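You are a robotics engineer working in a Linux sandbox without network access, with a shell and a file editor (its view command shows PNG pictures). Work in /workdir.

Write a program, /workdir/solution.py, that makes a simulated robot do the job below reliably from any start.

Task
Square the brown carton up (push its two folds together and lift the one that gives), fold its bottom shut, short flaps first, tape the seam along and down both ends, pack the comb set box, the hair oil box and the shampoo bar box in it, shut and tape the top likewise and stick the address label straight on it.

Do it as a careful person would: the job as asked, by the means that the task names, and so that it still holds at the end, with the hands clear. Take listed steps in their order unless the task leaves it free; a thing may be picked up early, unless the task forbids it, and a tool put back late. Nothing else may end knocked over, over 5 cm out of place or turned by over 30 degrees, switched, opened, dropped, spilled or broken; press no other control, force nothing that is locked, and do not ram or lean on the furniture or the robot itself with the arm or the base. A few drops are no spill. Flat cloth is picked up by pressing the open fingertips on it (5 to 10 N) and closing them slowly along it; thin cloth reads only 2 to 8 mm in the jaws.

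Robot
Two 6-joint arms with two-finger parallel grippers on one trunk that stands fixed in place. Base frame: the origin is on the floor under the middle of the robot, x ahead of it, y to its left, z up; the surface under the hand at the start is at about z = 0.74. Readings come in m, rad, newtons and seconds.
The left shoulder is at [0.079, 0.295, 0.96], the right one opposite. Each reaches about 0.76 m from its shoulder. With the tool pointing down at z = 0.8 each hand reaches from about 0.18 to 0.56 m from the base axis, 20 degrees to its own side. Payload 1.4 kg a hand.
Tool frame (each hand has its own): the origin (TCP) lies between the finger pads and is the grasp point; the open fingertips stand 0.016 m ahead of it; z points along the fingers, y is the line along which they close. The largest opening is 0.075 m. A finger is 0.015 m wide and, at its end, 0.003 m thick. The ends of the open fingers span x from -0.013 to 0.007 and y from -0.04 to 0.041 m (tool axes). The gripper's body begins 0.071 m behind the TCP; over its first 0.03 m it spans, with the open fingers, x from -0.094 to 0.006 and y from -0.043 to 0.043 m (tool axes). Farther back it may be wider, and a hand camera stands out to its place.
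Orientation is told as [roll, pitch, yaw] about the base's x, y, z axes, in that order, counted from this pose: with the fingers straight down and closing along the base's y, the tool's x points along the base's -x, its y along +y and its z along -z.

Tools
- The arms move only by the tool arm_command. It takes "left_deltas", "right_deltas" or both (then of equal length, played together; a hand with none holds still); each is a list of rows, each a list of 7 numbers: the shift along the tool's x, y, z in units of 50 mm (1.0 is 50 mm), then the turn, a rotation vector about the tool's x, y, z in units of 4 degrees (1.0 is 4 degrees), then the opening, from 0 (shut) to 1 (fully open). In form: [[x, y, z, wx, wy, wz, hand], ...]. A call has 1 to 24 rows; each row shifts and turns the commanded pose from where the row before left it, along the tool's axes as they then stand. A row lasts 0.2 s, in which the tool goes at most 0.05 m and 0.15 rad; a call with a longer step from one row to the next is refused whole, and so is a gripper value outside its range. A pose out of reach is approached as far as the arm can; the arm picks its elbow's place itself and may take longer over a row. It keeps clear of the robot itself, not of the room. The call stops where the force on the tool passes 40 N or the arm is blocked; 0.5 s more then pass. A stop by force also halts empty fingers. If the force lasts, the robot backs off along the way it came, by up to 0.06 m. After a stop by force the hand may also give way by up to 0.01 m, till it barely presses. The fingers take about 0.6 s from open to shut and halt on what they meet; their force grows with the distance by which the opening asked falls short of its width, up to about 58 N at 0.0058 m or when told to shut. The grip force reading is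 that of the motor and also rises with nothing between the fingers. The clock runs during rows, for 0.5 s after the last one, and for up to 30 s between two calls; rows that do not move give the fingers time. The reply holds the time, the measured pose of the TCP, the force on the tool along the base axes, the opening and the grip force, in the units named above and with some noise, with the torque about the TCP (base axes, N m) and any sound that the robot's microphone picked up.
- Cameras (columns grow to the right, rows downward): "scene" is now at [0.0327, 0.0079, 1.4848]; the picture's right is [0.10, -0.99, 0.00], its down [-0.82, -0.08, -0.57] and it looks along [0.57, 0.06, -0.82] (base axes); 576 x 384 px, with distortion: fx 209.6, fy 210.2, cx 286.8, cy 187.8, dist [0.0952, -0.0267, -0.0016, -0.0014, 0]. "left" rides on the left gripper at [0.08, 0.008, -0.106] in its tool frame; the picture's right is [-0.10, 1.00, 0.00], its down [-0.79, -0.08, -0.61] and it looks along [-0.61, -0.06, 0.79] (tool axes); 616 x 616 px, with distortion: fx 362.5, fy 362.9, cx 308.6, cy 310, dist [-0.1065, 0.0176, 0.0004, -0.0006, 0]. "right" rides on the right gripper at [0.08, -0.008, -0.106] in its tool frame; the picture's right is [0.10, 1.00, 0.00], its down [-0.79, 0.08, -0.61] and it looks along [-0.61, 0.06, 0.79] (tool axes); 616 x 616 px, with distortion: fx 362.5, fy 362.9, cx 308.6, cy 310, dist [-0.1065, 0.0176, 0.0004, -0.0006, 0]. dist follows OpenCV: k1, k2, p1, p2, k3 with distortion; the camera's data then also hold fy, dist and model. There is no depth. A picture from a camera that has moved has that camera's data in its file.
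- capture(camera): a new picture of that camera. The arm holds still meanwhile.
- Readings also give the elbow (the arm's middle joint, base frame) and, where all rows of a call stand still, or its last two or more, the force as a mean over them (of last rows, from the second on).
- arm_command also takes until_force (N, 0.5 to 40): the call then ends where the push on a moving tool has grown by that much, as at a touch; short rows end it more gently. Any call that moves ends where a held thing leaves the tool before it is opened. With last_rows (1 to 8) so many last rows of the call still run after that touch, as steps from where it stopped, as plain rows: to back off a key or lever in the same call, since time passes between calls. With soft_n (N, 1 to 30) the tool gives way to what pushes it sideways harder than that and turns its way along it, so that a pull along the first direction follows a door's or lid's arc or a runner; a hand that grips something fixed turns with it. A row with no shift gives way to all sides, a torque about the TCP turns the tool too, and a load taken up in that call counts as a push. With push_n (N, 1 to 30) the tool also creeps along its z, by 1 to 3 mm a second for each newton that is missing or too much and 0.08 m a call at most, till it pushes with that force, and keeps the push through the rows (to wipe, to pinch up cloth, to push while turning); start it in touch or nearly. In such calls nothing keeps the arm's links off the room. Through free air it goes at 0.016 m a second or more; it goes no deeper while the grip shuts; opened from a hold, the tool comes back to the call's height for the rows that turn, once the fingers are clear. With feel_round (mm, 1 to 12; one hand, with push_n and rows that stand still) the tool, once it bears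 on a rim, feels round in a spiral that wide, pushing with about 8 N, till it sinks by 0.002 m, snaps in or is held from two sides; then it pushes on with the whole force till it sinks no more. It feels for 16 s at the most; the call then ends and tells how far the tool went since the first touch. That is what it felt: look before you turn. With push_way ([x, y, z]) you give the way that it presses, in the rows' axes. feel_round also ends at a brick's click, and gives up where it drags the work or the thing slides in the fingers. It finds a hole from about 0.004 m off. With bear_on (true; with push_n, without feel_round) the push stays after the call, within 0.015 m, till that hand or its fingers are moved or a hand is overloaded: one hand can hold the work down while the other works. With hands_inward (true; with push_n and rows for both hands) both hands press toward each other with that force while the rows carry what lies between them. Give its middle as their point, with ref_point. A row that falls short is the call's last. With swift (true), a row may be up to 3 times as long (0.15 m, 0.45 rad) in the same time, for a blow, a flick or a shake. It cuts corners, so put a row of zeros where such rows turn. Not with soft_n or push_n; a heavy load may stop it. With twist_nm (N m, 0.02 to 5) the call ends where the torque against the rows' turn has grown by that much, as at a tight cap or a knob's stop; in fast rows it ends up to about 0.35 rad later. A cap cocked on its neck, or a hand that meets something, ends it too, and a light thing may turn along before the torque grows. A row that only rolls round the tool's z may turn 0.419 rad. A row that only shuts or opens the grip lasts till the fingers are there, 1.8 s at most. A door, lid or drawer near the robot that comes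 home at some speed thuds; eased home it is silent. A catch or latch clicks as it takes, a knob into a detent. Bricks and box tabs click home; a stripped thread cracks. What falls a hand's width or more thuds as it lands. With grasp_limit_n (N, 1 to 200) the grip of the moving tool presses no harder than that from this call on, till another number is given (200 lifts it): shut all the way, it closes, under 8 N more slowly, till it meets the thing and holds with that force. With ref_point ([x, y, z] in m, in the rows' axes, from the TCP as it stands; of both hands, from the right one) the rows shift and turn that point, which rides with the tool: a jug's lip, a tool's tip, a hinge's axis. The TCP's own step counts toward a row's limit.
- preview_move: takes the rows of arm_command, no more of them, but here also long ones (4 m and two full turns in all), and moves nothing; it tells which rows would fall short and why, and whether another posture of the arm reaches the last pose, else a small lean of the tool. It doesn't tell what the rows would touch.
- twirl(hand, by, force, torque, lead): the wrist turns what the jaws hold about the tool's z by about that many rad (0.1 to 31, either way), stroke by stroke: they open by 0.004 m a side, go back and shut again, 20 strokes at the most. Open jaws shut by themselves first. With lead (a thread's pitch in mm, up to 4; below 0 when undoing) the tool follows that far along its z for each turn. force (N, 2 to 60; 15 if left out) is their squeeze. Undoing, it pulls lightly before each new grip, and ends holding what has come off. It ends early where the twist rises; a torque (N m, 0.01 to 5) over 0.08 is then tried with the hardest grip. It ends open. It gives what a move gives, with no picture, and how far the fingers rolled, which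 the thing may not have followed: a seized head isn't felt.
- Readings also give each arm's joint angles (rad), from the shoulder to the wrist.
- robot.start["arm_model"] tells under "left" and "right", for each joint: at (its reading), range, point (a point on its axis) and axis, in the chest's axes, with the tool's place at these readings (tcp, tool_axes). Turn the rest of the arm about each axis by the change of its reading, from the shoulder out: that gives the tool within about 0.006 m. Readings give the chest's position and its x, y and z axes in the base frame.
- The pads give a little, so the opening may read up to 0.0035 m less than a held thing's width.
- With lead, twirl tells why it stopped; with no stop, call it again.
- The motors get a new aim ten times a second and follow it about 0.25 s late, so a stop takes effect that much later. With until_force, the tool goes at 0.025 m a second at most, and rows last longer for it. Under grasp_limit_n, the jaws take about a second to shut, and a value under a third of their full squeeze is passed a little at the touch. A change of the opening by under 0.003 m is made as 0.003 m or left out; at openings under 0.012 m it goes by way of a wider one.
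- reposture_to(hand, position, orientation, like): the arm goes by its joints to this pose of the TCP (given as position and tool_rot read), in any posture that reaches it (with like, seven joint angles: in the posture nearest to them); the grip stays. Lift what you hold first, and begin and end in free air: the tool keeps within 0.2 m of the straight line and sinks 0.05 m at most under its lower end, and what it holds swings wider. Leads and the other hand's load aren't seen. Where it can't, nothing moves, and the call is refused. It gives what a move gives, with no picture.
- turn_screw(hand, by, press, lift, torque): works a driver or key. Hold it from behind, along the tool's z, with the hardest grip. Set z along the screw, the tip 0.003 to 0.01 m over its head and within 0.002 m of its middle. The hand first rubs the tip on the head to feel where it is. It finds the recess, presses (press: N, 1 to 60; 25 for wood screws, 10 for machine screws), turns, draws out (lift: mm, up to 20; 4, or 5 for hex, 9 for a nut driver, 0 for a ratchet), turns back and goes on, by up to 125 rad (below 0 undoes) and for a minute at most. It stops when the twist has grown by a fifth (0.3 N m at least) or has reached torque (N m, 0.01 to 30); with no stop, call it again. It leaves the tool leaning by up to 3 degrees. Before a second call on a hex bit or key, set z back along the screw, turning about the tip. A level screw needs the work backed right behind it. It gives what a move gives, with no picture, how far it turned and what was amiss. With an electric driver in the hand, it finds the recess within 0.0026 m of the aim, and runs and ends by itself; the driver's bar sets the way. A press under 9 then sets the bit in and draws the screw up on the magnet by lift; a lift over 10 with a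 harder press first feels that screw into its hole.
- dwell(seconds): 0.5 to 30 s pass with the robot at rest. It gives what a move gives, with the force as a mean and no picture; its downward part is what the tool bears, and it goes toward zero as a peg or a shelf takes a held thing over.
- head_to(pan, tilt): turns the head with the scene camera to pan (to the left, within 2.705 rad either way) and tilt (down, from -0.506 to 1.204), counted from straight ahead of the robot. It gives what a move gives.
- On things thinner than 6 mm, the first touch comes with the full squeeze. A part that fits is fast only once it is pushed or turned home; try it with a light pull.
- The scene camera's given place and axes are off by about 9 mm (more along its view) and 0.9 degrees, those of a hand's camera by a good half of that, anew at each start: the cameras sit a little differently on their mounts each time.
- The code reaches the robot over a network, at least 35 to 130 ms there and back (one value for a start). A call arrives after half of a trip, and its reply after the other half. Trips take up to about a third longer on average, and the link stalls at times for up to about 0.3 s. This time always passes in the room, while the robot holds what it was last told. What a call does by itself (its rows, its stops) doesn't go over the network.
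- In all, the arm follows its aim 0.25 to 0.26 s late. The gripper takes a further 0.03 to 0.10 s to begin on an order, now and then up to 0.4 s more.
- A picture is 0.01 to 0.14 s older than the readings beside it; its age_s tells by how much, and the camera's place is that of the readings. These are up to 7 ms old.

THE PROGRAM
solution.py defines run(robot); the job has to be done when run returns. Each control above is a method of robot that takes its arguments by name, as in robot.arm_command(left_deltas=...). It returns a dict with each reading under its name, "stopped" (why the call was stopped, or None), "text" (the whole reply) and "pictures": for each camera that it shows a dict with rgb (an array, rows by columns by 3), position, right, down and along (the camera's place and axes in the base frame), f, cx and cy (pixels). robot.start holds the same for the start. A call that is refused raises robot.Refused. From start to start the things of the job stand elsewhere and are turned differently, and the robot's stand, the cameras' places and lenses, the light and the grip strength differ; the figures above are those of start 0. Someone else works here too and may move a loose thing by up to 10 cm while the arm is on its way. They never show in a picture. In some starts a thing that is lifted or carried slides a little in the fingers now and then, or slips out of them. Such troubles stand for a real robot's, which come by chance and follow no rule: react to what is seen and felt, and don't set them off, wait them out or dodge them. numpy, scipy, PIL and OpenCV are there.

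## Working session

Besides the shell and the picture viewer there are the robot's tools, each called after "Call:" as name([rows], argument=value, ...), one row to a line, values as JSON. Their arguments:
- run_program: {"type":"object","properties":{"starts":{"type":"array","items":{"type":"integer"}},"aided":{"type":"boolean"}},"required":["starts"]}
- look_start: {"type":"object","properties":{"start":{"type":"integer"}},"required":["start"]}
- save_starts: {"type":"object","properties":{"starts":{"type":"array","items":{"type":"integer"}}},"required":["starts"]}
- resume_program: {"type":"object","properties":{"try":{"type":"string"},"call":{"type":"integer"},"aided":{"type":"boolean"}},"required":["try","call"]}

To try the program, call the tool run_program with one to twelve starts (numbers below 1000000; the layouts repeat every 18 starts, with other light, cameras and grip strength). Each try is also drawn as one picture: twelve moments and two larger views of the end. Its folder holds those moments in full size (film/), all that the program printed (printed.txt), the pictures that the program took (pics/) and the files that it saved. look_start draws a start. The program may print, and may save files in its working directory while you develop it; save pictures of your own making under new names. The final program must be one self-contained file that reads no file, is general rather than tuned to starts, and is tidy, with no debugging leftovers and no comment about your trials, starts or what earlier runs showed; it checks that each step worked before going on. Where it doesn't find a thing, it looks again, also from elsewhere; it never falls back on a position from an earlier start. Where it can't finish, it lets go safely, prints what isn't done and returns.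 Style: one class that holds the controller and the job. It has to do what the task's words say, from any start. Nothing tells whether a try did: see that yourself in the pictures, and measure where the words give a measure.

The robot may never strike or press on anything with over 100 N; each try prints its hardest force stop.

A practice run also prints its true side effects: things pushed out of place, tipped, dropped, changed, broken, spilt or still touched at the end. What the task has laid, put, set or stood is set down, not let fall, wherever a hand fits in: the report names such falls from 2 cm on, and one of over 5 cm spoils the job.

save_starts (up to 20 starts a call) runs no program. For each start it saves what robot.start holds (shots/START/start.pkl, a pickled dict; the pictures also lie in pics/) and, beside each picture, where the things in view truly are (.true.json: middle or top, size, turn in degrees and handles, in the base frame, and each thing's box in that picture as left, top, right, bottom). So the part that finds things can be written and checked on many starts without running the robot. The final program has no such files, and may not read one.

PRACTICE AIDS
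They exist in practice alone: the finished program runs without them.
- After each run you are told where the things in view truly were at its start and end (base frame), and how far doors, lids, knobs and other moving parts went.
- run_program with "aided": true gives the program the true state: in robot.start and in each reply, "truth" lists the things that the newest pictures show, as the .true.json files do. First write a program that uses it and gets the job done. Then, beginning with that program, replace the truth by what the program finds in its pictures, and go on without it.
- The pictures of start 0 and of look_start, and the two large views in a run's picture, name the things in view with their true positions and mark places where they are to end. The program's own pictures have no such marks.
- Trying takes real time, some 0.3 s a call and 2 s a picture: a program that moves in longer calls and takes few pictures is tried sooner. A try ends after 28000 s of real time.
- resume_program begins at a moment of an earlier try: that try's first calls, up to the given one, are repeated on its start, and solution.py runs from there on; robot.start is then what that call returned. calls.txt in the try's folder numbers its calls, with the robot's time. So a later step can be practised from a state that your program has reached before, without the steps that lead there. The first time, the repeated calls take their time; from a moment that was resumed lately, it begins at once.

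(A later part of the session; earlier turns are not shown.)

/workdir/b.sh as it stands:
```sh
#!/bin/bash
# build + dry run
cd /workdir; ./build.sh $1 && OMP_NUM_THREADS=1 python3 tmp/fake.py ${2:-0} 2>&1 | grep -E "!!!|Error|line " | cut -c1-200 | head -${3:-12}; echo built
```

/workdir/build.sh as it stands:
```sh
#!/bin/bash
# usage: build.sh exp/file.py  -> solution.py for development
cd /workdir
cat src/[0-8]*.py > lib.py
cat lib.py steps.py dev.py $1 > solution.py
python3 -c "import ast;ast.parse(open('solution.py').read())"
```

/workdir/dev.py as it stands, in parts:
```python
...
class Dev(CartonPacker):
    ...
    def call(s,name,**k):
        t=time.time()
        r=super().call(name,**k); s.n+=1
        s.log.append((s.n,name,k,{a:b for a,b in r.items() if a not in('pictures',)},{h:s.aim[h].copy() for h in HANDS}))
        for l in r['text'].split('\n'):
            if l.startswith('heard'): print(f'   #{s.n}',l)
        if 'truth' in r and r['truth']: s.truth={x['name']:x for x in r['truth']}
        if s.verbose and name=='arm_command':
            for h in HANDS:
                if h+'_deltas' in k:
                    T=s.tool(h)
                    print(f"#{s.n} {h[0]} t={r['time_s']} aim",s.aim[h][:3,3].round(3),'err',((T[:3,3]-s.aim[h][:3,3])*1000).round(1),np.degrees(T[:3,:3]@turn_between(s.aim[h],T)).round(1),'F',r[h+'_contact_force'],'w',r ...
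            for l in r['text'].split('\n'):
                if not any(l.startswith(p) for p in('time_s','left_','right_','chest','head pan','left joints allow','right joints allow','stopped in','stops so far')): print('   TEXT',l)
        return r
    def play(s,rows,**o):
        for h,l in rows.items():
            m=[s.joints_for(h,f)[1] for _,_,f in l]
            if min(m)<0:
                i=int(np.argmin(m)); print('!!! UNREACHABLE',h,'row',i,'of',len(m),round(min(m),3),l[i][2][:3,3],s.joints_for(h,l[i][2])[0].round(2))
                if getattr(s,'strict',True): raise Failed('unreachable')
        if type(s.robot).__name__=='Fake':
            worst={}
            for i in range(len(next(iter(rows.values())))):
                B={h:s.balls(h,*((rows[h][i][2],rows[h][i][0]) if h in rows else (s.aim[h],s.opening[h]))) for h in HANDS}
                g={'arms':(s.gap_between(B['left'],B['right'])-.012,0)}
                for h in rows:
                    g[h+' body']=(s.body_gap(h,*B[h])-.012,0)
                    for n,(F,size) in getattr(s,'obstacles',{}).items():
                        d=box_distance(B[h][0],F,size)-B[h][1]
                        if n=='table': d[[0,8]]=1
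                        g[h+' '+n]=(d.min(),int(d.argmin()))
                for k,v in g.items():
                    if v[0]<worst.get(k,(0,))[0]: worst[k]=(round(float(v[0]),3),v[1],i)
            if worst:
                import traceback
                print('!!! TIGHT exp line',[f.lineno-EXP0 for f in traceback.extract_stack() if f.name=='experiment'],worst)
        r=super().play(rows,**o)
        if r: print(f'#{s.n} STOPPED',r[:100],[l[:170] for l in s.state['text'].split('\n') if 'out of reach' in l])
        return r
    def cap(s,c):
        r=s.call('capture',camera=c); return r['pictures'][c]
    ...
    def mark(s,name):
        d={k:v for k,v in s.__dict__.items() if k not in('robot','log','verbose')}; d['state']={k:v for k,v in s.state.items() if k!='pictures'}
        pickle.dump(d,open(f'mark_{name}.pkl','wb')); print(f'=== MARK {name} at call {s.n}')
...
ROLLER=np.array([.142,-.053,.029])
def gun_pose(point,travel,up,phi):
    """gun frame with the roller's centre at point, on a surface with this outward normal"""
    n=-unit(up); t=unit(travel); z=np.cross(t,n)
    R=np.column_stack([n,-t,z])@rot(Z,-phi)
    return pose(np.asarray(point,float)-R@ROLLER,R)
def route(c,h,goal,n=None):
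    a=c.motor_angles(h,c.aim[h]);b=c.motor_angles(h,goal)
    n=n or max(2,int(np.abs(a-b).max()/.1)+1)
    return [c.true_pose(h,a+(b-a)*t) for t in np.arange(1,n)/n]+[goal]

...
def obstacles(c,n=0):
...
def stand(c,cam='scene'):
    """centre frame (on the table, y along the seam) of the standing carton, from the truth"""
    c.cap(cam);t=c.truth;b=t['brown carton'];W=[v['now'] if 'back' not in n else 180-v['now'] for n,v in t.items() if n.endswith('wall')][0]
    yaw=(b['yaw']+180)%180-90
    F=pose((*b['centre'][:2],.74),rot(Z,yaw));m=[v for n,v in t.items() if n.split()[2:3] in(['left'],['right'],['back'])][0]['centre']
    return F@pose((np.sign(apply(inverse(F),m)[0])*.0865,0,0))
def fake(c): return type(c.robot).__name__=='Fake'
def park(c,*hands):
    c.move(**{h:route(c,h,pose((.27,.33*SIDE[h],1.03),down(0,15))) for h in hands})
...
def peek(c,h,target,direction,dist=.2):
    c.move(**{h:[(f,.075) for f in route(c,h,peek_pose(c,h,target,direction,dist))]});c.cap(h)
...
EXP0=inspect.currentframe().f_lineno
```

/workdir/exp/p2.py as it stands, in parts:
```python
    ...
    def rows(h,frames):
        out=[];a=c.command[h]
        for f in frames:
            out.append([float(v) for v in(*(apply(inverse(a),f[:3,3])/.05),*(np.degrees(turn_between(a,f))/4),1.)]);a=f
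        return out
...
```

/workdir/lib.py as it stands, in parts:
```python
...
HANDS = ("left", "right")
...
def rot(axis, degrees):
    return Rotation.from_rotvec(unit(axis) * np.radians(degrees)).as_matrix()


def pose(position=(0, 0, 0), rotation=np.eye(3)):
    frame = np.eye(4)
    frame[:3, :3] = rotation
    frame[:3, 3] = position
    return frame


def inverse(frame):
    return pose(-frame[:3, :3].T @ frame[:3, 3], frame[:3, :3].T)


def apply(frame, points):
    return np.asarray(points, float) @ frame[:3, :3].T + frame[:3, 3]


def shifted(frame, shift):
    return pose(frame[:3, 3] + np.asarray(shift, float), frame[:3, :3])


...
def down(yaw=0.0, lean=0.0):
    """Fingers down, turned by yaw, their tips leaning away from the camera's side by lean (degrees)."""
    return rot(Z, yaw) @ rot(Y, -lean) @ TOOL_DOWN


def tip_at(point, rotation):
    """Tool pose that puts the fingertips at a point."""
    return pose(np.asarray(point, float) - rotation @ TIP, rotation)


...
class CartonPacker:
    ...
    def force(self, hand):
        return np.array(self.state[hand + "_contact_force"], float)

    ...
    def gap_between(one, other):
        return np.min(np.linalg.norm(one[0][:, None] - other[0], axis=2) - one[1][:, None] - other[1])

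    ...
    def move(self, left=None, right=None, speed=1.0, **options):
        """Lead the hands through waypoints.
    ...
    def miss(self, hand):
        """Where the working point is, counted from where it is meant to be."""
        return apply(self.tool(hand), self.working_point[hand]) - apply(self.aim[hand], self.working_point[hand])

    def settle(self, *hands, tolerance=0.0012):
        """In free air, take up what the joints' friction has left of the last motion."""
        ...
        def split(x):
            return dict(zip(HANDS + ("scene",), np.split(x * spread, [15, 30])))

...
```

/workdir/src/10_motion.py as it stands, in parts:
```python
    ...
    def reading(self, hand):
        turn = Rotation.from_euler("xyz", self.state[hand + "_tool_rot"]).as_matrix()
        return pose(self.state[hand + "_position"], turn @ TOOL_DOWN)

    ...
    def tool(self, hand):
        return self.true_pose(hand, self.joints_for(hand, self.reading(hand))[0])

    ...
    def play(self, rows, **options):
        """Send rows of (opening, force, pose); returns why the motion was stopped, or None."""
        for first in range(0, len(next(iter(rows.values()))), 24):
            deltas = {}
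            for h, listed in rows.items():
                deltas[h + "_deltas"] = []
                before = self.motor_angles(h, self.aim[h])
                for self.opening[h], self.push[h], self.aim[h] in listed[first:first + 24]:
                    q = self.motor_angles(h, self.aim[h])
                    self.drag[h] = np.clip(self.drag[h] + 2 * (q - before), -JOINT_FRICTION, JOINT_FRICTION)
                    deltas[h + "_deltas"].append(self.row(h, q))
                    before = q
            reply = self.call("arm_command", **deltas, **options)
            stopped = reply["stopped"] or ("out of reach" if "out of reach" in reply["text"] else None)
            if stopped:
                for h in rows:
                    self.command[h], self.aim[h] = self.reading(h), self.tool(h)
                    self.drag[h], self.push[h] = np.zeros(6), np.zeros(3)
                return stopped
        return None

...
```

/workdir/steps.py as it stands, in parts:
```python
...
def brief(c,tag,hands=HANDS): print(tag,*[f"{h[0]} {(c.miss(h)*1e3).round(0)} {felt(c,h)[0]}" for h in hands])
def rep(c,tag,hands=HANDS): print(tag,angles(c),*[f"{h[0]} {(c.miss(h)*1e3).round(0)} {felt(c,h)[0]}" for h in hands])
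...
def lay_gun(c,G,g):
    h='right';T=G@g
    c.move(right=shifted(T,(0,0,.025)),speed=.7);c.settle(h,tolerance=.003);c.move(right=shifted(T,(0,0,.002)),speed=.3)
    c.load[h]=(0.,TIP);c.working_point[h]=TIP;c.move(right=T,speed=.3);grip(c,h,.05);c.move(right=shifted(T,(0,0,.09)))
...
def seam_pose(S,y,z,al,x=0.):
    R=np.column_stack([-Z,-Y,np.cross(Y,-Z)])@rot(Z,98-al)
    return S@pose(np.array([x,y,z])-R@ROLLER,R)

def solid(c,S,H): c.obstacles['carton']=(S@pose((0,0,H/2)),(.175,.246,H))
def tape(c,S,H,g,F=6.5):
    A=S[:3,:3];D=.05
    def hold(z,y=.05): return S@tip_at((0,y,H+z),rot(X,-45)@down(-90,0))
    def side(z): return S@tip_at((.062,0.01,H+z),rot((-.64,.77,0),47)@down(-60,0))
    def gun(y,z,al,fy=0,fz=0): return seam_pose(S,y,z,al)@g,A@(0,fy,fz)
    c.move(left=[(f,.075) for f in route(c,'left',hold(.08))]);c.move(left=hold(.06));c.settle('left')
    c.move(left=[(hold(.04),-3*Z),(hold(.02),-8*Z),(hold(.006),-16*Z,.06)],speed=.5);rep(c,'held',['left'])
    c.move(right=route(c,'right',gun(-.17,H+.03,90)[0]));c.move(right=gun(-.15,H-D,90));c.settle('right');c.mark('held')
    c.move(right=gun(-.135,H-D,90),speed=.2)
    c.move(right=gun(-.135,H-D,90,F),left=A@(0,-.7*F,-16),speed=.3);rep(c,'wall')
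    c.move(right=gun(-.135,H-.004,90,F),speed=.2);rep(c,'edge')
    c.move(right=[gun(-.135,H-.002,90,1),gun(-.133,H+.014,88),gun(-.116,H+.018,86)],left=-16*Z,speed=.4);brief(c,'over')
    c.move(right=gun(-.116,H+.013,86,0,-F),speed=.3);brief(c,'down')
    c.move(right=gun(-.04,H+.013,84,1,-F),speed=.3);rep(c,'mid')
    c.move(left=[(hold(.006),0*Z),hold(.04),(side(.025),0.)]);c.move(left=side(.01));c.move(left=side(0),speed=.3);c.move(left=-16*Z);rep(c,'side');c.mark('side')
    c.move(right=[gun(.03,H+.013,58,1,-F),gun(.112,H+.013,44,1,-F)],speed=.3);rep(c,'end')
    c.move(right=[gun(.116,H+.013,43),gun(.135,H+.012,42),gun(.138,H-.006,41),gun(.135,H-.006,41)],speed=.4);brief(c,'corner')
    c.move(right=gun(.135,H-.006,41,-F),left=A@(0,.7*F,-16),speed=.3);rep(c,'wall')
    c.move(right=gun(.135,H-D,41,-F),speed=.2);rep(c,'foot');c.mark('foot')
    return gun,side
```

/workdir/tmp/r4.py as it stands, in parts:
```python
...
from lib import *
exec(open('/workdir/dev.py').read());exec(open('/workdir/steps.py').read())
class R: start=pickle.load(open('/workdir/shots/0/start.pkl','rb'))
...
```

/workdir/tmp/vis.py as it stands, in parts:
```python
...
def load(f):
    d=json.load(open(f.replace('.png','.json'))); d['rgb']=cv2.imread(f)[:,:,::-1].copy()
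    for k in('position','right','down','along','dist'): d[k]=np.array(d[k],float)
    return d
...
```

View /workdir/runs/054_start0/film.png

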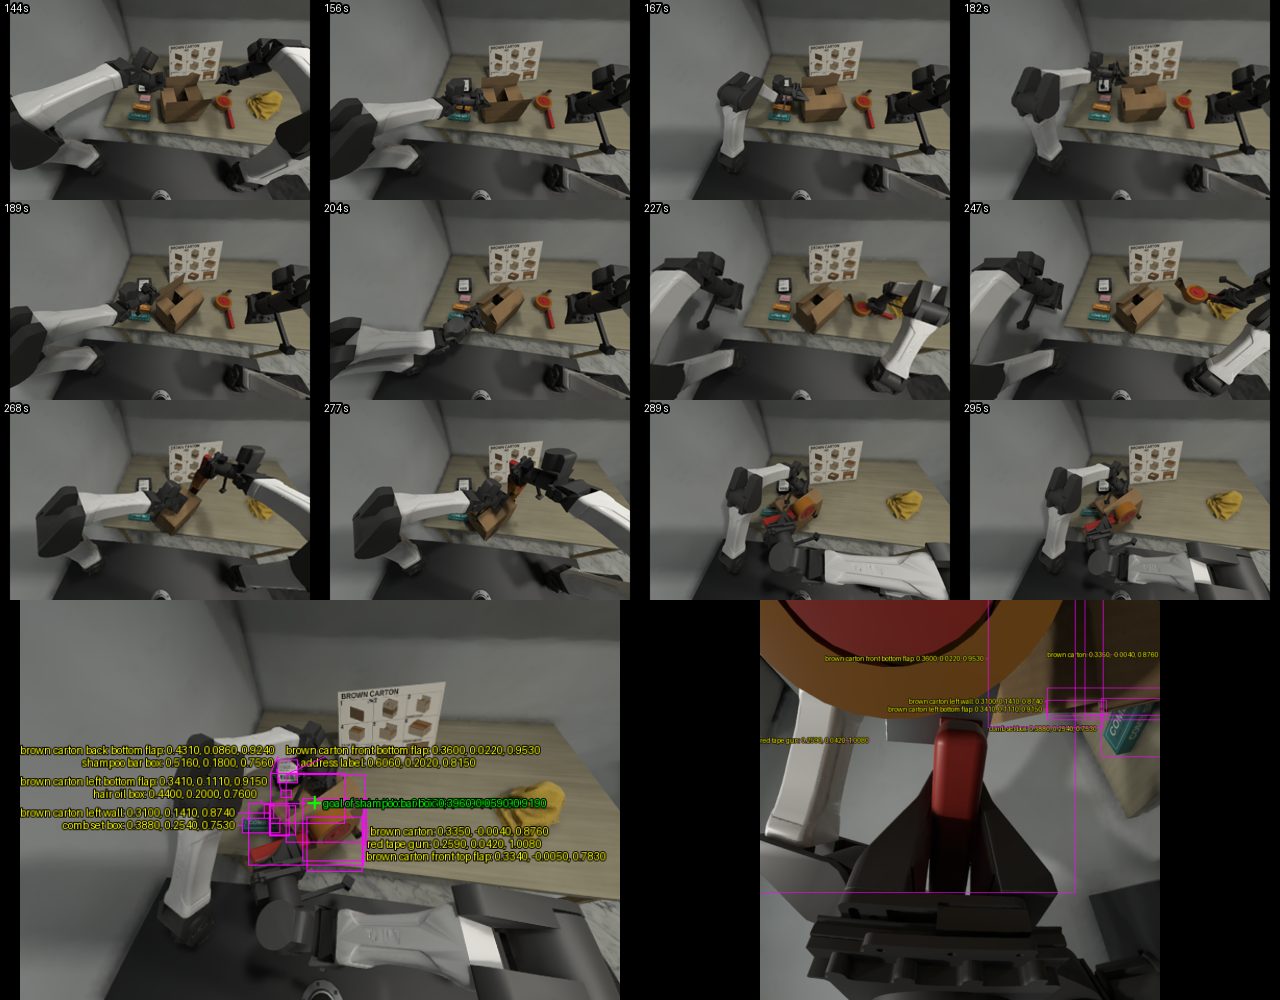

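```bash
cd /workdir && cat > exp/t6.py <<'EOF'
RESUME='054_start0 held'
def experiment(c):
    c.verbose=False;S=c.S;H=.1865;g=c.g;A=S[:3,:3];F=6
    def gun(y,z,al,fy=0,fz=0): return seam_pose(S,y,z,al)@g,A@(0,fy,fz)
    def r(t):
        P=inverse(S)@stand(c) if not fake(c) else np.eye(4);print(t,'carton',(P[:2,3]*1e3).round(1),c.truth['brown carton']['centre'][2],*[f"{h[0]} {(A.T@c.miss(h)*1e3).round(0)} {(A.T@c.force(h)).round(1)}" for h in HANDS])
    r(0)
    for f in(2,4,6,8):
        c.move(left=A@(0,-f,-16));r(('left',f))
    c.move(left=A@(0,0,-16));r('zero')
    for f in(2,4,6,8):
        c.move(left=A@(0,f,-16));r(('left+',f))
    c.move(left=A@(0,0,-16));r('zero')
    if not fake(c): S=stand(c)
    c.move(right=gun(-.135,H-.05,90),speed=.2)
    for f in(3,4,5,6,7):
        c.move(right=gun(-.135,H-.05,90,f));r(('gun',f))
EOF
./b.sh exp/t6.py
```

```text
built
```

Call:
resume_program(try="054_start0", call=183, aided=true)

```text
start 0: the program ran to its end; ended at 283 s after 33 calls; force stops 0; side effects: post carton back bottom is still touched; post carton front bottom is still touched; post gun is still touched; picture: runs/055_start0/film.png
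truly, at the start (base frame, m): brown carton middle [0.486, -0.035, 0.742], turned -89.0 degrees; comb set box middle [0.358, 0.193, 0.753], turned -91.0 degrees; brown carton inside top [0.441, -0.036, 0.828], turned -89.0 degrees; hair oil box middle [0.429, 0.188, 0.76], turned -95.0 degrees; shampoo bar box middle [0.516, 0.18, 0.756], turned -90.0 degrees; address label middle [0.606, 0.202, 0.815], turned -81.0 degrees; brown carton left bottom flap middle [0.395, -0.002, 0.749], turned to 0.0 degrees (shut 90.0, open 0.0); brown carton front bottom flap middle [0.392, -0.037, 0.742], turned to 0.0 degrees (shut 90.0, open 0.0); brown carton back bottom flap middle [0.396, -0.207, 0.752], turned to 0.0 degrees (shut 90.0, open 0.0); brown carton left wall middle [0.485, 0.0, 0.749], turned to 2.0 degrees (shut 90.0, open 0.0); brown carton back wall middle [0.489, -0.205, 0.752], turned to 178.0 degrees (shut 90.0, open 0.0); label feeder middle [0.632, 0.206, 0.777], turned -81.0 degrees; brown carton left top flap middle [0.575, 0.002, 0.749], turned to 0.0 degrees (shut 90.0, open 0.0); brown carton front top flap middle [0.58, -0.033, 0.742], turned to 0.0 degrees (shut 90.0, open 0.0); brown carton back top flap middle [0.583, -0.203, 0.752], turned to 0.0 degrees (shut 90.0, open 0.0)
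truly, at the end (base frame, m): brown carton middle [0.313, -0.107, 0.876], turned -48.0 degrees; comb set box middle [0.358, 0.193, 0.753], turned -91.0 degrees; brown carton inside top [0.377, -0.048, 0.921], turned -48.0 degrees; address label middle [0.606, 0.202, 0.815], turned -81.0 degrees; brown carton left bottom flap middle [0.325, 0.007, 0.917], turned to 97.9 degrees (shut 90.0, open 0.0); brown carton front bottom flap middle [0.345, -0.078, 0.927], turned to 90.5 degrees (shut 90.0, open 0.0); brown carton left wall middle [0.298, 0.04, 0.876], turned to 87.7 degrees (shut 90.0, open 0.0); red tape gun middle [0.465, -0.209, 0.952], turned -128.0 degrees; brown carton back bottom flap middle [0.414, -0.024, 0.927], turned to 90.5 degrees (shut 90.0, open 0.0); brown carton right bottom flap middle [0.434, -0.108, 0.916], turned to 99.0 degrees (shut 90.0, open 0.0); brown carton back wall middle [0.446, 0.005, 0.876], turned to 92.3 degrees (shut 90.0, open 0.0); brown carton right wall middle [0.461, -0.141, 0.876], turned to 87.7 degrees (shut 90.0, open 0.0); brown carton left top flap middle [0.298, 0.039, 0.787], turned to 0.9 degrees (shut 90.0, open 0.0); brown carton front top flap middle [0.313, -0.107, 0.783], turned to -0.2 degrees (shut 90.0, open 0.0); brown carton back top flap middle [0.445, 0.005, 0.783], turned to 1.3 degrees (shut 90.0, open 0.0); brown carton right top flap middle [0.458, -0.137, 0.787], turned to 6.3 degrees (shut 90.0, open 0.0)
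truly, parts that move: brown carton left bottom flap turns from 90 (shut) to 0 (open) degrees: 0 at the start, 0 to 98 on the way, 97.9 at the end; brown carton front bottom flap turns from 90 (shut) to 0 (open) degrees: 0 at the start, -1.4 to 90.5 on the way, 90.5 at the end; brown carton back bottom flap turns from 90 (shut) to 0 (open) degrees: 0 at the start, -1.5 to 90.6 on the way, 90.5 at the end; brown carton left wall turns from 90 (shut) to 0 (open) degrees: 2 at the start, 2 to 92.2 on the way, 87.7 at the end; brown carton back wall turns from 90 (shut) to 0 (open) degrees: 178 at the start, 87.8 to 178 on the way, 92.3 at the end; brown carton left top flap turns from 90 (shut) to 0 (open) degrees: 0 at the start, 0 to 1.1 on the way, 0.9 at the end; brown carton front top flap turns from 90 (shut) to 0 (open) degrees: 0 at the start, -0.6 to 2.4 on the way, -0.2 at the end; brown carton back top flap turns from 90 (shut) to 0 (open) degrees: 0 at the start, 0 to 2.5 on the way, 1.3 at the end
0 carton [ 2.8 -0.1] 0.876 l [-2.  2. -2.] [-0.6  0.2 18. ] r [-0.  0.  0.] [ 1.7 -1.8 -5.1]
('left', 2) carton [ 2.8 -0.1] 0.876 l [-4. -4. -1.] [ 0.3  2.2 14.9] r [-0. -0.  1.] [ 0.8 -0.5 -5. ]
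('left', 4) carton [ 2.8 -0.1] 0.876 l [-3. -9. -1.] [ 0.2  3.1 13.3] r [-0. -0.  1.] [ 0.9 -0.8 -5.8]
('left', 6) carton [ 2.8 -0.1] 0.876 l [ -3. -12.  -0.] [-0.6  1.9 11.7] r [-0. -0.  1.] [ 0.3 -1.2 -5. ]
('left', 8) carton [ 2.8 -0.1] 0.876 l [ -2. -16.   0.] [ 0.6  1.7 11.6] r [-0. -0.  1.] [ 1.4 -0.9 -5. ]
#193 STOPPED stopped in row 2 (left hand): the arm was blocked (hand on something outside); the commanded pose is []
zero carton [3.  4.1] 0.876 l [0. 0. 0.] [1.3 3.  1.7] r [-21.  17. -21.] [-0.6 -0.4 -2.6]
('left+', 2) carton [3.  4.1] 0.876 l [  3.  34. -22.] [-0.5 -2.5 16.8] r [-22.  17. -22.] [ 0.8  0.6 -2.6]
#197 STOPPED stopped in row 1 (left hand): the arm was blocked (hand on something outside); the commanded pose is []
('left+', 4) carton [2.5 6.1] 0.876 l [0. 0. 0.] [0.5 0.9 2.9] r [-39.  23. -38.] [ 0.1 -1.5 -2.6]
#199 STOPPED stopped in row 3 (left hand): the arm was blocked (hand on something outside); the commanded pose is []
('left+', 6) carton [-0.1 10.4] 0.876 l [0. 0. 0.] [-0.  -0.6  2.8] r [-56.  28. -52.] [ 1.1 -1.1 -2. ]
#201 STOPPED stopped in row 3 (left hand): the arm was blocked (hand on something outside); the commanded pose is []
('left+', 8) carton [-3.4 15.3] 0.876 l [0. 0. 0.] [0.6 0.4 1.7] r [-73.  37. -64.] [-0.3  0.6 -2.2]
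zero carton [-3.  22.3] 0.88 l [  2.  28. -24.] [-2.4 -3.8 15.1] r [-74.  40. -65.] [-0.  -0.8 -2.3]
('gun', 3) carton [-1.7  8.4] 0.877 l [  2.  33. -24.] [-0.5 -0.6 17.2] r [-75.  25. -62.] [ 2.1 -9.2 -2.4]
('gun', 4) carton [-1.7  8.4] 0.877 l [  2.  33. -24.] [-0.  -0.4 17.4] r [-75.  26. -62.] [-0.3 -8.1 -3. ]
('gun', 5) carton [-2.4  9.1] 0.877 l [  2.  33. -24.] [-0.7 -0.4 17.3] r [-75.  28. -62.] [  1.4 -10.2  -2.1]
('gun', 6) carton [-2.4  9.1] 0.877 l [  2.  33. -24.] [-0.2 -0.4 17.5] r [-75.  31. -63.] [-3.5 -9.1 -4.6]
('gun', 7) carton [-2.7 13.3] 0.876 l [  3.  38. -25.] [ 0.7  2.1 17.4] r [-76.  39. -63.] [ -0.6 -11.4  -5.1]
```

```bash
cd /workdir && python3 - <<'EOF'
s=open('src/10_motion.py').read()
s=s.replace("""                for h in rows:
                    self.command[h], self.aim[h] = self.reading(h), self.tool(h)""","""                for h in HANDS if reply["stopped"] else rows:
                    self.command[h], self.aim[h] = self.reading(h), self.tool(h)""")
open('src/10_motion.py','w').write(s)
EOF
cat > exp/t7.py <<'EOF'
RESUME='050_start0 away'
def experiment(c):
    c.verbose=False;H=.1865;h='left';S=pose((.437,-.062,.74),rot(Z,12))
    tests=dict(vert=(down(-90,0),0.,(.0,.04)),cam25=(down(-90,25),0.,(0,.04)),cam45=(down(-90,45),0.,(0,.04)),hyp25=(rot(X,-25)@down(90,0),0.,(0,.04)),side25=(rot(X,-25)@down(0,0),0.,(0,.04)),side45=(rot(X,-45)@down(0,0),0.,(0,.04)),open25=(down(-90,25),.07,(0,.04)))
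    for k,(R,op,pt) in tests.items():
        A=S[:3,:3]
        def at(z,y=0): return S@tip_at((pt[0]+.035*(op==0),pt[1]+y,H+z),R)
        c.move(left=[(f,op) for f in route(c,h,at(.03))]);c.move(left=at(.005));c.move(left=at(0),speed=.3);c.move(left=-8*Z)
        out=[]
        for y in(-.02,.0):
            c.move(left=at(0,y),speed=.2)
            S2=S if fake(c) else stand(c)
            out.append(f"carton {((inverse(S)@S2)[:2,3]*1e3).round(0)} miss {(A.T@c.miss(h)*1e3).round(0)} F {(A.T@c.force(h)).round(1)}")
        print(k,*out,sep=' | ')
        c.move(left=0*Z);c.move(left=at(.03));S=S2
EOF
./b.sh exp/t7.py
```

```text
!!! UNREACHABLE left row 29 of 30 -2.246 [ 0.4625 -0.0136  0.9725] [ 0.71  1.12  0.24  1.78  1.57 -0.65]
!!! UNREACHABLE left row 0 of 1 -1.885 [ 0.4625 -0.0136  0.9475] [ 0.71  1.16  0.24  1.74  1.57 -0.65]
!!! UNREACHABLE left row 0 of 1 -1.818 [ 0.4625 -0.0136  0.9425] [ 0.71  1.17  0.24  1.73  1.57 -0.65]
!!! UNREACHABLE left row 0 of 2 -1.818 [ 0.4625 -0.0136  0.9425] [ 0.71  1.17  0.24  1.73  1.57 -0.65]
!!! UNREACHABLE left row 2 of 3 -2.333 [ 0.4667 -0.0332  0.9425] [ 0.74  1.18  0.24  1.72  1.57 -0.63]
!!! UNREACHABLE left row 0 of 3 -2.158 [ 0.4653 -0.0267  0.9425] [ 0.73  1.18  0.24  1.72  1.57 -0.63]
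!!! UNREACHABLE left row 0 of 2 -1.818 [ 0.4625 -0.0136  0.9425] [ 0.71  1.17  0.24  1.73  1.57 -0.65]
!!! UNREACHABLE left row 0 of 1 -2.246 [ 0.4625 -0.0136  0.9725] [ 0.71  1.12  0.24  1.78  1.57 -0.65]
!!! UNREACHABLE left row 0 of 7 -1.245 [0.4465 0.0005 0.9613] [ 0.71  1.12  0.24  1.76  1.55 -0.65]
!!! UNREACHABLE left row 29 of 30 -0.262 [ 0.4619 -0.0108  0.9718] [0.49 0.54 1.31 0.99 1.24 2.32]
!!! UNREACHABLE left row 0 of 1 -0.262 [ 0.4619 -0.0108  0.9468] [0.49 0.55 1.4  0.9  1.24 2.32]
!!! UNREACHABLE left row 0 of 1 -0.262 [ 0.4619 -0.0108  0.9418] [0.49 0.56 1.41 0.88 1.24 2.32]
built
```

```bash
cd /workdir && python3 - <<'EOF'
s=open('exp/t7.py').read()
s=s.replace("tests=dict(","tests=dict(vert=(down(-45,3),0.,(-.07,.1)),cam25=(down(-90,25),0.,(-.07,.09)),cam45=(down(-90,45),0.,(-.07,.09)),hyp25=(down(70,-28),0.,(-.07,.09)),side25=(rot(X,-25)@down(0,0),0.,(-.07,.09)),side45=(rot(X,-45)@down(0,0),0.,(-.07,.09)),open25=(down(-90,25),.07,(0,.08)))\n    _=dict(")
open('exp/t7.py','w').write(s)
EOF
./b.sh exp/t7.py
```

```text
!!! UNREACHABLE left row 21 of 22 -0.015 [0.3796 0.0301 0.9724] [0.69 0.79 0.75 1.55 1.58 0.12]
!!! UNREACHABLE left row 0 of 1 -0.015 [0.3796 0.0301 0.9724] [0.69 0.79 0.75 1.55 1.58 0.12]
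built
```

```bash
cd /workdir && sed -i 's/down(-45,3)/down(-45,9)/' exp/t7.py && ./b.sh exp/t7.py
```

```text
built
```

Call:
resume_program(try="050_start0", call=229, aided=true)

```text
start 0: the program ran to its end; ended at 392 s after 72 calls; force stops 0; side effects: post gun is still touched; picture: runs/056_start0/film.png
truly, at the start (base frame, m): brown carton middle [0.486, -0.035, 0.742], turned -89.0 degrees; comb set box middle [0.358, 0.193, 0.753], turned -91.0 degrees; brown carton inside top [0.441, -0.036, 0.828], turned -89.0 degrees; hair oil box middle [0.429, 0.188, 0.76], turned -95.0 degrees; shampoo bar box middle [0.516, 0.18, 0.756], turned -90.0 degrees; address label middle [0.606, 0.202, 0.815], turned -81.0 degrees; brown carton left bottom flap middle [0.395, -0.002, 0.749], turned to 0.0 degrees (shut 90.0, open 0.0); brown carton front bottom flap middle [0.392, -0.037, 0.742], turned to 0.0 degrees (shut 90.0, open 0.0); brown carton back bottom flap middle [0.396, -0.207, 0.752], turned to 0.0 degrees (shut 90.0, open 0.0); brown carton left wall middle [0.485, 0.0, 0.749], turned to 2.0 degrees (shut 90.0, open 0.0); brown carton back wall middle [0.489, -0.205, 0.752], turned to 178.0 degrees (shut 90.0, open 0.0); label feeder middle [0.632, 0.206, 0.777], turned -81.0 degrees; brown carton left top flap middle [0.575, 0.002, 0.749], turned to 0.0 degrees (shut 90.0, open 0.0); brown carton front top flap middle [0.58, -0.033, 0.742], turned to 0.0 degrees (shut 90.0, open 0.0); brown carton back top flap middle [0.583, -0.203, 0.752], turned to 0.0 degrees (shut 90.0, open 0.0)
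truly, at the end (base frame, m): brown carton middle [0.356, -0.098, 0.876], turned -79.0 degrees; comb set box middle [0.358, 0.193, 0.753], turned -91.0 degrees; brown carton inside top [0.441, -0.081, 0.921], turned -79.0 degrees; hair oil box middle [0.429, 0.188, 0.76], turned -95.0 degrees; shampoo bar box middle [0.516, 0.18, 0.756], turned -90.0 degrees; address label middle [0.606, 0.202, 0.815], turned -81.0 degrees; brown carton left bottom flap middle [0.425, -0.007, 0.917], turned to 97.8 degrees (shut 90.0, open 0.0); red tape gun middle [0.465, -0.261, 1.16], turned -72.0 degrees; brown carton left wall middle [0.418, 0.036, 0.876], turned to 87.9 degrees (shut 90.0, open 0.0); brown carton front bottom flap middle [0.398, -0.089, 0.927], turned to 90.5 degrees (shut 90.0, open 0.0); brown carton back bottom flap middle [0.485, -0.078, 0.927], turned to 90.0 degrees (shut 90.0, open 0.0); brown carton right bottom flap middle [0.458, -0.161, 0.916], turned to 99.0 degrees (shut 90.0, open 0.0); brown carton left top flap middle [0.418, 0.035, 0.787], turned to 1.1 degrees (shut 90.0, open 0.0); brown carton front top flap middle [0.357, -0.098, 0.783], turned to 1.2 degrees (shut 90.0, open 0.0); label feeder middle [0.632, 0.206, 0.777], turned -81.0 degrees
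truly, parts that move: brown carton left bottom flap turns from 90 (shut) to 0 (open) degrees: 0 at the start, 0 to 97.8 on the way, 97.8 at the end; brown carton front bottom flap turns from 90 (shut) to 0 (open) degrees: 0 at the start, 0 to 90.5 on the way, 90.5 at the end; brown carton back bottom flap turns from 90 (shut) to 0 (open) degrees: 0 at the start, 0 to 90.1 on the way, 90 at the end; brown carton left wall turns from 90 (shut) to 0 (open) degrees: 2 at the start, 2 to 87.9 on the way, 87.9 at the end; brown carton back wall turns from 90 (shut) to 0 (open) degrees: 178 at the start, 178 to 178 on the way, 178 at the end; brown carton left top flap turns from 90 (shut) to 0 (open) degrees: 0 at the start, 0 to 1.1 on the way, 1.1 at the end; brown carton front top flap turns from 90 (shut) to 0 (open) degrees: 0 at the start, -0.1 to 1.2 on the way, 1.2 at the end; brown carton back top flap turns from 90 (shut) to 0 (open) degrees: 0 at the start, 0 to 0 on the way, 0 at the end
vert | carton [-0.  0.] miss [-1. 19.  3.] F [-2.6  6.   7.5] | carton [-0.  0.] miss [1. 1. 4.] F [ 1.8 -3.9 11. ]
cam25 | carton [ 1. -2.] miss [-3. 18.  5.] F [-2.3  6.6 11.2] | carton [ 1. -2.] miss [-0.  1.  6.] F [ 2.4 -3.6 10.5]
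cam45 | carton [ 1. -0.] miss [ 6. -5.  7.] F [-1.9  1.7  8.4] | carton [ 1. -0.] miss [ 3. -3.  7.] F [-2.3 -1.   8.3]
hyp25 | carton [  0. -10.] miss [-0.  8.  3.] F [-2.8  7.2 10.6] | carton [-1. -9.] miss [ 1. -6.  4.] F [ 2.2 -3.7  9.5]
side25 | carton [-0. -1.] miss [-0. 19.  2.] F [-2.5  6.8  9.7] | carton [-0. -1.] miss [1. 1. 3.] F [ 2.5 -0.9  9.8]
side45 | carton [  1. -11.] miss [-1.  7.  2.] F [-3.9  7.1  9.9] | carton [ 0. -5.] miss [ 1. -3.  4.] F [ 2.3 -3.8  8.6]
open25 | carton [-1. -3.] miss [-0. 20.  4.] F [-2.3  6.7  9.5] | carton [-1. -3.] miss [1. 2. 6.] F [ 3.1 -3.4 11.9]
```

```bash
cd /workdir
python3 - <<'EOF'
s=open('steps.py').read()
a=s.index('def tape(');s=s[:a]+'''def tape(c,S,H,g,F=6.5,N=12):
    A=S[:3,:3];D=.05
    def hold(z,y=.06): return S@tip_at((0,y,H+.003+z),down(-90,24))
    def side(z): return S@tip_at((.062,0.01,H+.002+z),rot((-.64,.77,0),47)@down(-60,0))
    def gun(y,z,al,fy=0,fz=0): return seam_pose(S,y,z,al)@g,A@(0,fy,fz)
    c.move(left=[(f,.075) for f in route(c,'left',hold(.08))]);c.move(left=hold(.06));c.settle('left')
    c.move(left=[(hold(.04),-3*Z),(hold(.02),-7*Z),(hold(.0),-N*Z,.06)],speed=.5);rep(c,'held',['left'])
    c.move(right=route(c,'right',gun(-.17,H+.03,90)[0]));c.move(right=gun(-.15,H-D,90));c.settle('right');c.mark('held')
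    c.move(right=gun(-.135,H-D,90),speed=.2)
    c.move(right=gun(-.135,H-D,90,F),left=A@(0,-.55*F,-N),speed=.5);rep(c,'wall')
    c.move(right=gun(-.135,H-.004,90,F),speed=.2);rep(c,'edge')
    c.move(right=gun(-.135,H-.004,90,.5),left=-N*Z,speed=.5)
    c.move(right=[gun(-.134,H+.014,88),gun(-.116,H+.018,86)],speed=.4);brief(c,'over')
    c.move(right=gun(-.116,H+.013,86,0,-F),speed=.3);brief(c,'down')
    c.move(right=gun(-.04,H+.013,84,1,-F),speed=.3);rep(c,'mid')
    c.move(left=[(hold(0),0*Z),hold(.04),(side(.025),0.)]);c.move(left=side(.01));c.move(left=side(0),speed=.3);c.move(left=-N*Z);rep(c,'side');c.mark('side')
    c.move(right=[gun(.03,H+.013,58,1,-F),gun(.112,H+.013,44,1,-F)],speed=.3);rep(c,'end')
    c.move(right=[gun(.116,H+.013,43),gun(.135,H+.012,42),gun(.138,H-.006,41),gun(.135,H-.006,41)],speed=.4);brief(c,'corner')
    c.move(right=gun(.135,H-.006,41,-F),left=A@(0,.55*F,-N),speed=.5);rep(c,'wall')
    c.move(right=gun(.135,H-D,41,-F),speed=.2);rep(c,'foot');c.mark('foot')
    return gun,side
'''
open('steps.py','w').write(s)
s=open('dev.py').read()
s=s.replace("        for l in r['text'].split('\\n'):\n            if l.startswith('heard')","        if r['stopped']: print('   lag',{h:(np.linalg.norm(s.command[h][:3,3]-s.reading(h)[:3,3]).round(3)) for h in HANDS})\n        for l in r['text'].split('\\n'):\n            if l.startswith('heard')")
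open('dev.py','w').write(s)
EOF
cat > exp/t8.py <<'EOF'
RESUME='054_start0 gun'
def experiment(c):
    c.verbose=False;del c.obstacles['carton']
    S=c.S;H=.1865
    gun,side=tape(c,S,H,c.g)
    for al in(50,58,66):
        c.move(right=gun(.123+max(.012,-.0275*np.cos(np.radians(al+63))),H-.05,al,-5),speed=.3);brief(c,al)
    c.move(right=gun(.141,H-.05,66),left=-12*Z,speed=.5);brief(c,'off')
    for y in(.16,.18,.2): c.move(right=gun(y,H-.05+(y-.14),66),speed=.5);brief(c,y)
    c.move(left=0*Z);c.move(left=side(.025));rep(c,'end')
EOF
./b.sh exp/t8.py
```

```text
!!! TIGHT exp line [5] {'arms': (-0.01, 0, 8)}
!!! TIGHT exp line [5] {'arms': (-0.016, 0, 2)}
built
```

```bash
cd /workdir && python3 - <<'EOF'
s=open('dev.py').read()
s=s.replace("""                g={'arms':(s.gap_between(B['left'],B['right'])-.012,0)}""","""                if s.load['right'][0]>4:
                    G=(rows['right'][i][2] if 'right' in rows else s.aim['right'])@inverse(getattr(s,'g',pose((-.06,-.018,.022),down(0,5))))
                    B['right']=np.vstack([B['right'][0],apply(G,GUN[:,:3])]),np.r_[B['right'][1],GUN[:,3]]
                D=np.linalg.norm(B['left'][0][:,None]-B['right'][0],axis=2)-B['left'][1][:,None]-B['right'][1]
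                g={'arms':(D.min()-.012,tuple(map(int,np.unravel_index(D.argmin(),D.shape))))}""")
s=s.replace("print('!!! TIGHT exp line',[f.lineno-EXP0 for f in traceback.extract_stack() if f.name=='experiment'],worst)","print('!!! TIGHT',[f.line[:70] for f in traceback.extract_stack() if 'solution' in f.filename and f.name not in('play','move','run')][-1],worst)")
s=s.replace("def gun_pose(","GUN=np.array([(.142,-.053,z,.013) for z in(.012,.042)]+[(.125,-.03,z,.014) for z in (.012,.042)]+[(.038+.03*np.cos(a),.008+.03*np.sin(a),.027,.028) for a in np.arange(6)*np.pi/3]+[(x,-.018,.029,.016) for x in(-.05,-.08,-.11,-.14)])\ndef gun_pose(")
open('dev.py','w').write(s)
EOF
./b.sh exp/t8.py
```

```text
!!! TIGHT c.move(right=gun(-.04,H+.013,84,1,-F),speed=.3);rep(c,'mid') {'arms': (-0.01, (23, 3), 8)}
!!! TIGHT c.move(left=[(hold(0),0*Z),hold(.04),(side(.025),0.)]);c.move(left=sid {'arms': (-0.016, (23, 3), 2)}
built
```

```bash
cd /workdir && sed -i 's/def hold(z,y=.06): return S@tip_at((0,y,H+.003+z),down(-90,24))/def hold(z,y=.075): return S@tip_at((0,y,H+.003+z),down(-90,27))/; s/gun(-.04,H+.013,84,1,-F)/gun(-.045,H+.013,87,1,-F)/; s/A@(0,-.55\*F,-N)/A@(0,-.65*F,-N)/; s/\[(hold(0),0\*Z),hold(.04),/[(hold(0),0*Z),hold(.03,.085),/' steps.py && ./b.sh exp/t8.py
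```

```text
built
```

Call:
resume_program(try="054_start0", call=174, aided=true)

```text
start 0: the program ran to its end; ended at 309 s after 48 calls; force stops 0; side effects: post gun is still touched; picture: runs/057_start0/film.png
truly, at the start (base frame, m): brown carton middle [0.486, -0.035, 0.742], turned -89.0 degrees; comb set box middle [0.358, 0.193, 0.753], turned -91.0 degrees; brown carton inside top [0.441, -0.036, 0.828], turned -89.0 degrees; hair oil box middle [0.429, 0.188, 0.76], turned -95.0 degrees; shampoo bar box middle [0.516, 0.18, 0.756], turned -90.0 degrees; address label middle [0.606, 0.202, 0.815], turned -81.0 degrees; brown carton left bottom flap middle [0.395, -0.002, 0.749], turned to 0.0 degrees (shut 90.0, open 0.0); brown carton front bottom flap middle [0.392, -0.037, 0.742], turned to 0.0 degrees (shut 90.0, open 0.0); brown carton back bottom flap middle [0.396, -0.207, 0.752], turned to 0.0 degrees (shut 90.0, open 0.0); brown carton left wall middle [0.485, 0.0, 0.749], turned to 2.0 degrees (shut 90.0, open 0.0); brown carton back wall middle [0.489, -0.205, 0.752], turned to 178.0 degrees (shut 90.0, open 0.0); label feeder middle [0.632, 0.206, 0.777], turned -81.0 degrees; brown carton left top flap middle [0.575, 0.002, 0.749], turned to 0.0 degrees (shut 90.0, open 0.0); brown carton front top flap middle [0.58, -0.033, 0.742], turned to 0.0 degrees (shut 90.0, open 0.0); brown carton back top flap middle [0.583, -0.203, 0.752], turned to 0.0 degrees (shut 90.0, open 0.0)
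truly, at the end (base frame, m): brown carton middle [0.35, -0.136, 0.876], turned -42.0 degrees; brown carton inside top [0.408, -0.072, 0.921], turned -42.0 degrees; hair oil box middle [0.429, 0.188, 0.76], turned -95.0 degrees; shampoo bar box middle [0.516, 0.18, 0.756], turned -90.0 degrees; address label middle [0.606, 0.202, 0.815], turned -81.0 degrees; brown carton back bottom flap middle [0.44, -0.042, 0.927], turned to 90.3 degrees (shut 90.0, open 0.0); red tape gun middle [0.228, 0.083, 1.086], turned -44.0 degrees; brown carton back wall middle [0.468, -0.009, 0.876], turned to 91.4 degrees (shut 90.0, open 0.0); brown carton left bottom flap middle [0.35, -0.021, 0.917], turned to 97.9 degrees (shut 90.0, open 0.0); brown carton front bottom flap middle [0.379, -0.104, 0.927], turned to 90.5 degrees (shut 90.0, open 0.0); brown carton right bottom flap middle [0.469, -0.125, 0.916], turned to 99.5 degrees (shut 90.0, open 0.0); brown carton left wall middle [0.318, 0.008, 0.876], turned to 88.6 degrees (shut 90.0, open 0.0); brown carton back top flap middle [0.468, -0.009, 0.783], turned to 0.2 degrees (shut 90.0, open 0.0); brown carton right wall middle [0.5, -0.154, 0.876], turned to 88.6 degrees (shut 90.0, open 0.0); brown carton left top flap middle [0.319, 0.008, 0.787], turned to 1.1 degrees (shut 90.0, open 0.0); brown carton front top flap middle [0.351, -0.135, 0.783], turned to 2.1 degrees (shut 90.0, open 0.0)
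truly, parts that move: brown carton left bottom flap turns from 90 (shut) to 0 (open) degrees: 0 at the start, 0 to 98.1 on the way, 97.9 at the end; brown carton front bottom flap turns from 90 (shut) to 0 (open) degrees: 0 at the start, -1.4 to 90.6 on the way, 90.5 at the end; brown carton back bottom flap turns from 90 (shut) to 0 (open) degrees: 0 at the start, -1.5 to 90.3 on the way, 90.3 at the end; brown carton left wall turns from 90 (shut) to 0 (open) degrees: 2 at the start, 2 to 92.2 on the way, 88.6 at the end; brown carton back wall turns from 90 (shut) to 0 (open) degrees: 178 at the start, 87.8 to 178 on the way, 91.4 at the end; brown carton left top flap turns from 90 (shut) to 0 (open) degrees: 0 at the start, 0 to 1.1 on the way, 1.1 at the end; brown carton front top flap turns from 90 (shut) to 0 (open) degrees: 0 at the start, -0.6 to 2.7 on the way, 2.1 at the end; brown carton back top flap turns from 90 (shut) to 0 (open) degrees: 0 at the start, -0.3 to 2.4 on the way, 0.2 at the end
held W=88.5 bb=89 fb=90 ft=2 lb=98 lt=1 rb=100 C=[0.349, -0.134, 0.876] -42.0/90 l [-2.  2.  3.] [  1.8  -1.7 -16.3]
=== MARK held at call 189
   #191 heard: rip
wall W=88.5 bb=89 fb=91 ft=2 lb=98 lt=1 rb=100 C=[0.349, -0.134, 0.876] -42.0/90 l [-1.  2.  4.] [  4.6  -4.3 -16.2] r [-4.  5. -1.] [-4.8  4.   0.5]
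   #193 heard: rip
edge W=88.5 bb=89 fb=91 ft=2 lb=98 lt=1 rb=100 C=[0.349, -0.134, 0.876] -42.0/90 l [-1.  2.  4.] [  4.6  -4.3 -16.2] r [-7.  2. -5.] [-5.4  3.8  2. ]
over l [-2.  2.  3.] [  1.5  -1.5 -16.1] r [3. 3. 2.] [-0.  -0.3  0.1]
   #197 heard: rip
down l [-2.  2.  3.] [  1.5  -1.4 -16.1] r [-6. -2. -4.] [ 0.7  0.5 -6.4]
   #198 heard: rip
mid W=88.5 bb=90 fb=91 ft=3 lb=98 lt=1 rb=100 C=[0.348, -0.135, 0.876] -42.0/90 l [-2.  2.  3.] [  1.6  -1.3 -16. ] r [-8.  3. -4.] [-0.6  0.4 -5.9]
   #200 heard: rip
side W=88.6 bb=90 fb=91 lb=98 lt=1 rb=100 C=[0.348, -0.135, 0.876] -42.0/90 l [ 0. -0. -1.] [  0.1  -0.  -11.9] r [-8.  4. -4.] [-0.5  0.3 -6. ]
=== MARK side at call 204
   #205 heard: rip, rip, rip
   #206 heard: rip
end W=88.6 bb=90 fb=91 lb=98 lt=1 rb=100 C=[0.348, -0.135, 0.876] -42.0/90 l [-0. -1. -1.] [ -0.    0.4 -11.8] r [-3.  4. -4.] [-1.5  0.7 -4.7]
corner l [-0. -1. -1.] [  0.1   0.3 -11.9] r [1. 2. 1.] [0.4 0.3 0.2]
   #209 heard: rip
wall W=88.6 bb=90 fb=91 lb=98 lt=1 rb=100 C=[0.349, -0.135, 0.876] -42.0/90 l [-2. -0. -1.] [ -2.6   2.5 -12.4] r [ 7. -9.  9.] [ 4.5 -4.2 -1.6]
foot W=88.6 bb=90 fb=90 lb=98 lt=1 rb=100 C=[0.349, -0.136, 0.876] -42.0/90 l [-2. -0. -1.] [ -2.5   2.5 -12.4] r [15. -7. 54.] [ 7.8 -5.7 -9.8]
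=== MARK foot at call 212
50 l [-2. -0. -1.] [ -2.5   2.5 -12.4] r [17. -2. 54.] [  7.   -3.7 -11.4]
58 l [-2. -0. -1.] [ -2.5   2.5 -12.4] r [24.  2. 55.] [  5.9  -2.8 -11.3]
   #215 heard: rip, snap
66 l [-2. -0. -1.] [ -2.6   2.4 -12.6] r [16. -4. 22.] [ 5.3 -2.2 -6.6]
off l [-1. -1. -1.] [ -0.2   0.3 -12.6] r [13.  0. 21.] [ 0.3  0.6 -4.9]
0.16 l [-1. -1. -1.] [ -0.2   0.3 -12.6] r [ 0.  1. -1.] [-1.6 -0.7  1. ]
0.18 l [-1. -1. -1.] [ -0.3   0.3 -12.8] r [0. 3. 1.] [-1.5 -0.8  0.7]
0.2 l [-1. -1. -1.] [ -0.3   0.3 -12.8] r [0. 3. 1.] [-1.4 -0.8  0.3]
end W=88.6 bb=90 fb=90 ft=2 lb=98 lt=1 rb=100 C=[0.35, -0.136, 0.876] -42.0/90 l [-4.  0. -1.] [-0.1  1.  -0.1] r [0. 3. 2.] [-1.2 -0.8  0.1]
```

```bash
cd /workdir
cat > exp/t9.py <<'EOF'
RESUME='057_start0 side'
def experiment(c):
    c.verbose=False
    S=c.S;H=.1865;g=c.g;A=S[:3,:3];F=6.5;N=12;D=.05
    def side(z): return S@tip_at((.062,0.01,H+.002+z),rot((-.64,.77,0),47)@down(-60,0))
    def gun(y,z,al,fy=0,fz=0): return seam_pose(S,y,z,al)@g,A@(0,fy,fz)
    c.move(right=[gun(.03,H+.013,58,1,-F),gun(.112,H+.013,44,1,-F)],speed=.3);brief(c,'end')
    c.move(right=[gun(.116,H+.013,43),gun(.137,H+.012,42),gun(.14,H-.018,41),gun(.135,H-.018,41)],speed=.4);brief(c,'corner')
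    c.move(right=gun(.135,H-.018,41,-F,-1),left=A@(0,.55*F,-N),speed=.5);brief(c,'wall')
    c.move(right=gun(.135,H-D-.005,41,-F,-1),speed=.2);brief(c,'foot');c.mark('foot')
    for al in(50,56,62,68):
        c.move(right=gun(.123+max(.012,-.0275*np.cos(np.radians(al+63))),H-D-.005,al,-4),speed=.3);brief(c,al)
        if 'snap' in c.state['text']: break
    c.move(right=gun(.141,H-D,al),left=-12*Z,speed=.5);brief(c,'off')
    c.move(right=[gun(.16,H-D,al),gun(.16,H+.04,al)]);c.move(left=0*Z);c.move(left=side(.025));c.move(left=route(c,'left',pose((.4,.25,1.1),down(-20,30))));park(c,'left')
    c.move(right=gun(-.15,H+.05,80));G2=pose((.47,-.42,.74),rot(Z,66));c.move(right=route(c,'right',shifted(G2@g,(0,0,.15))))
    lay_gun(c,G2,g);park(c,'right');c.mark('taped');c.cap('scene')
    peek(c,'left',apply(S,(0,.124,H-.03)),S[:3,:3]@(.1,-.8,-.45),.17);park(c,'left')
    peek(c,'right',apply(S,(0,-.124,H-.03)),S[:3,:3]@(.6,.5,-.45),.17)
EOF
./b.sh exp/t9.py
```

```text
!!! TIGHT c.move(right=shifted(T,(0,0,.025)),speed=.7);c.settle(h,tolerance=.003 {'right table': (-0.0, 36, 2)}
built
```

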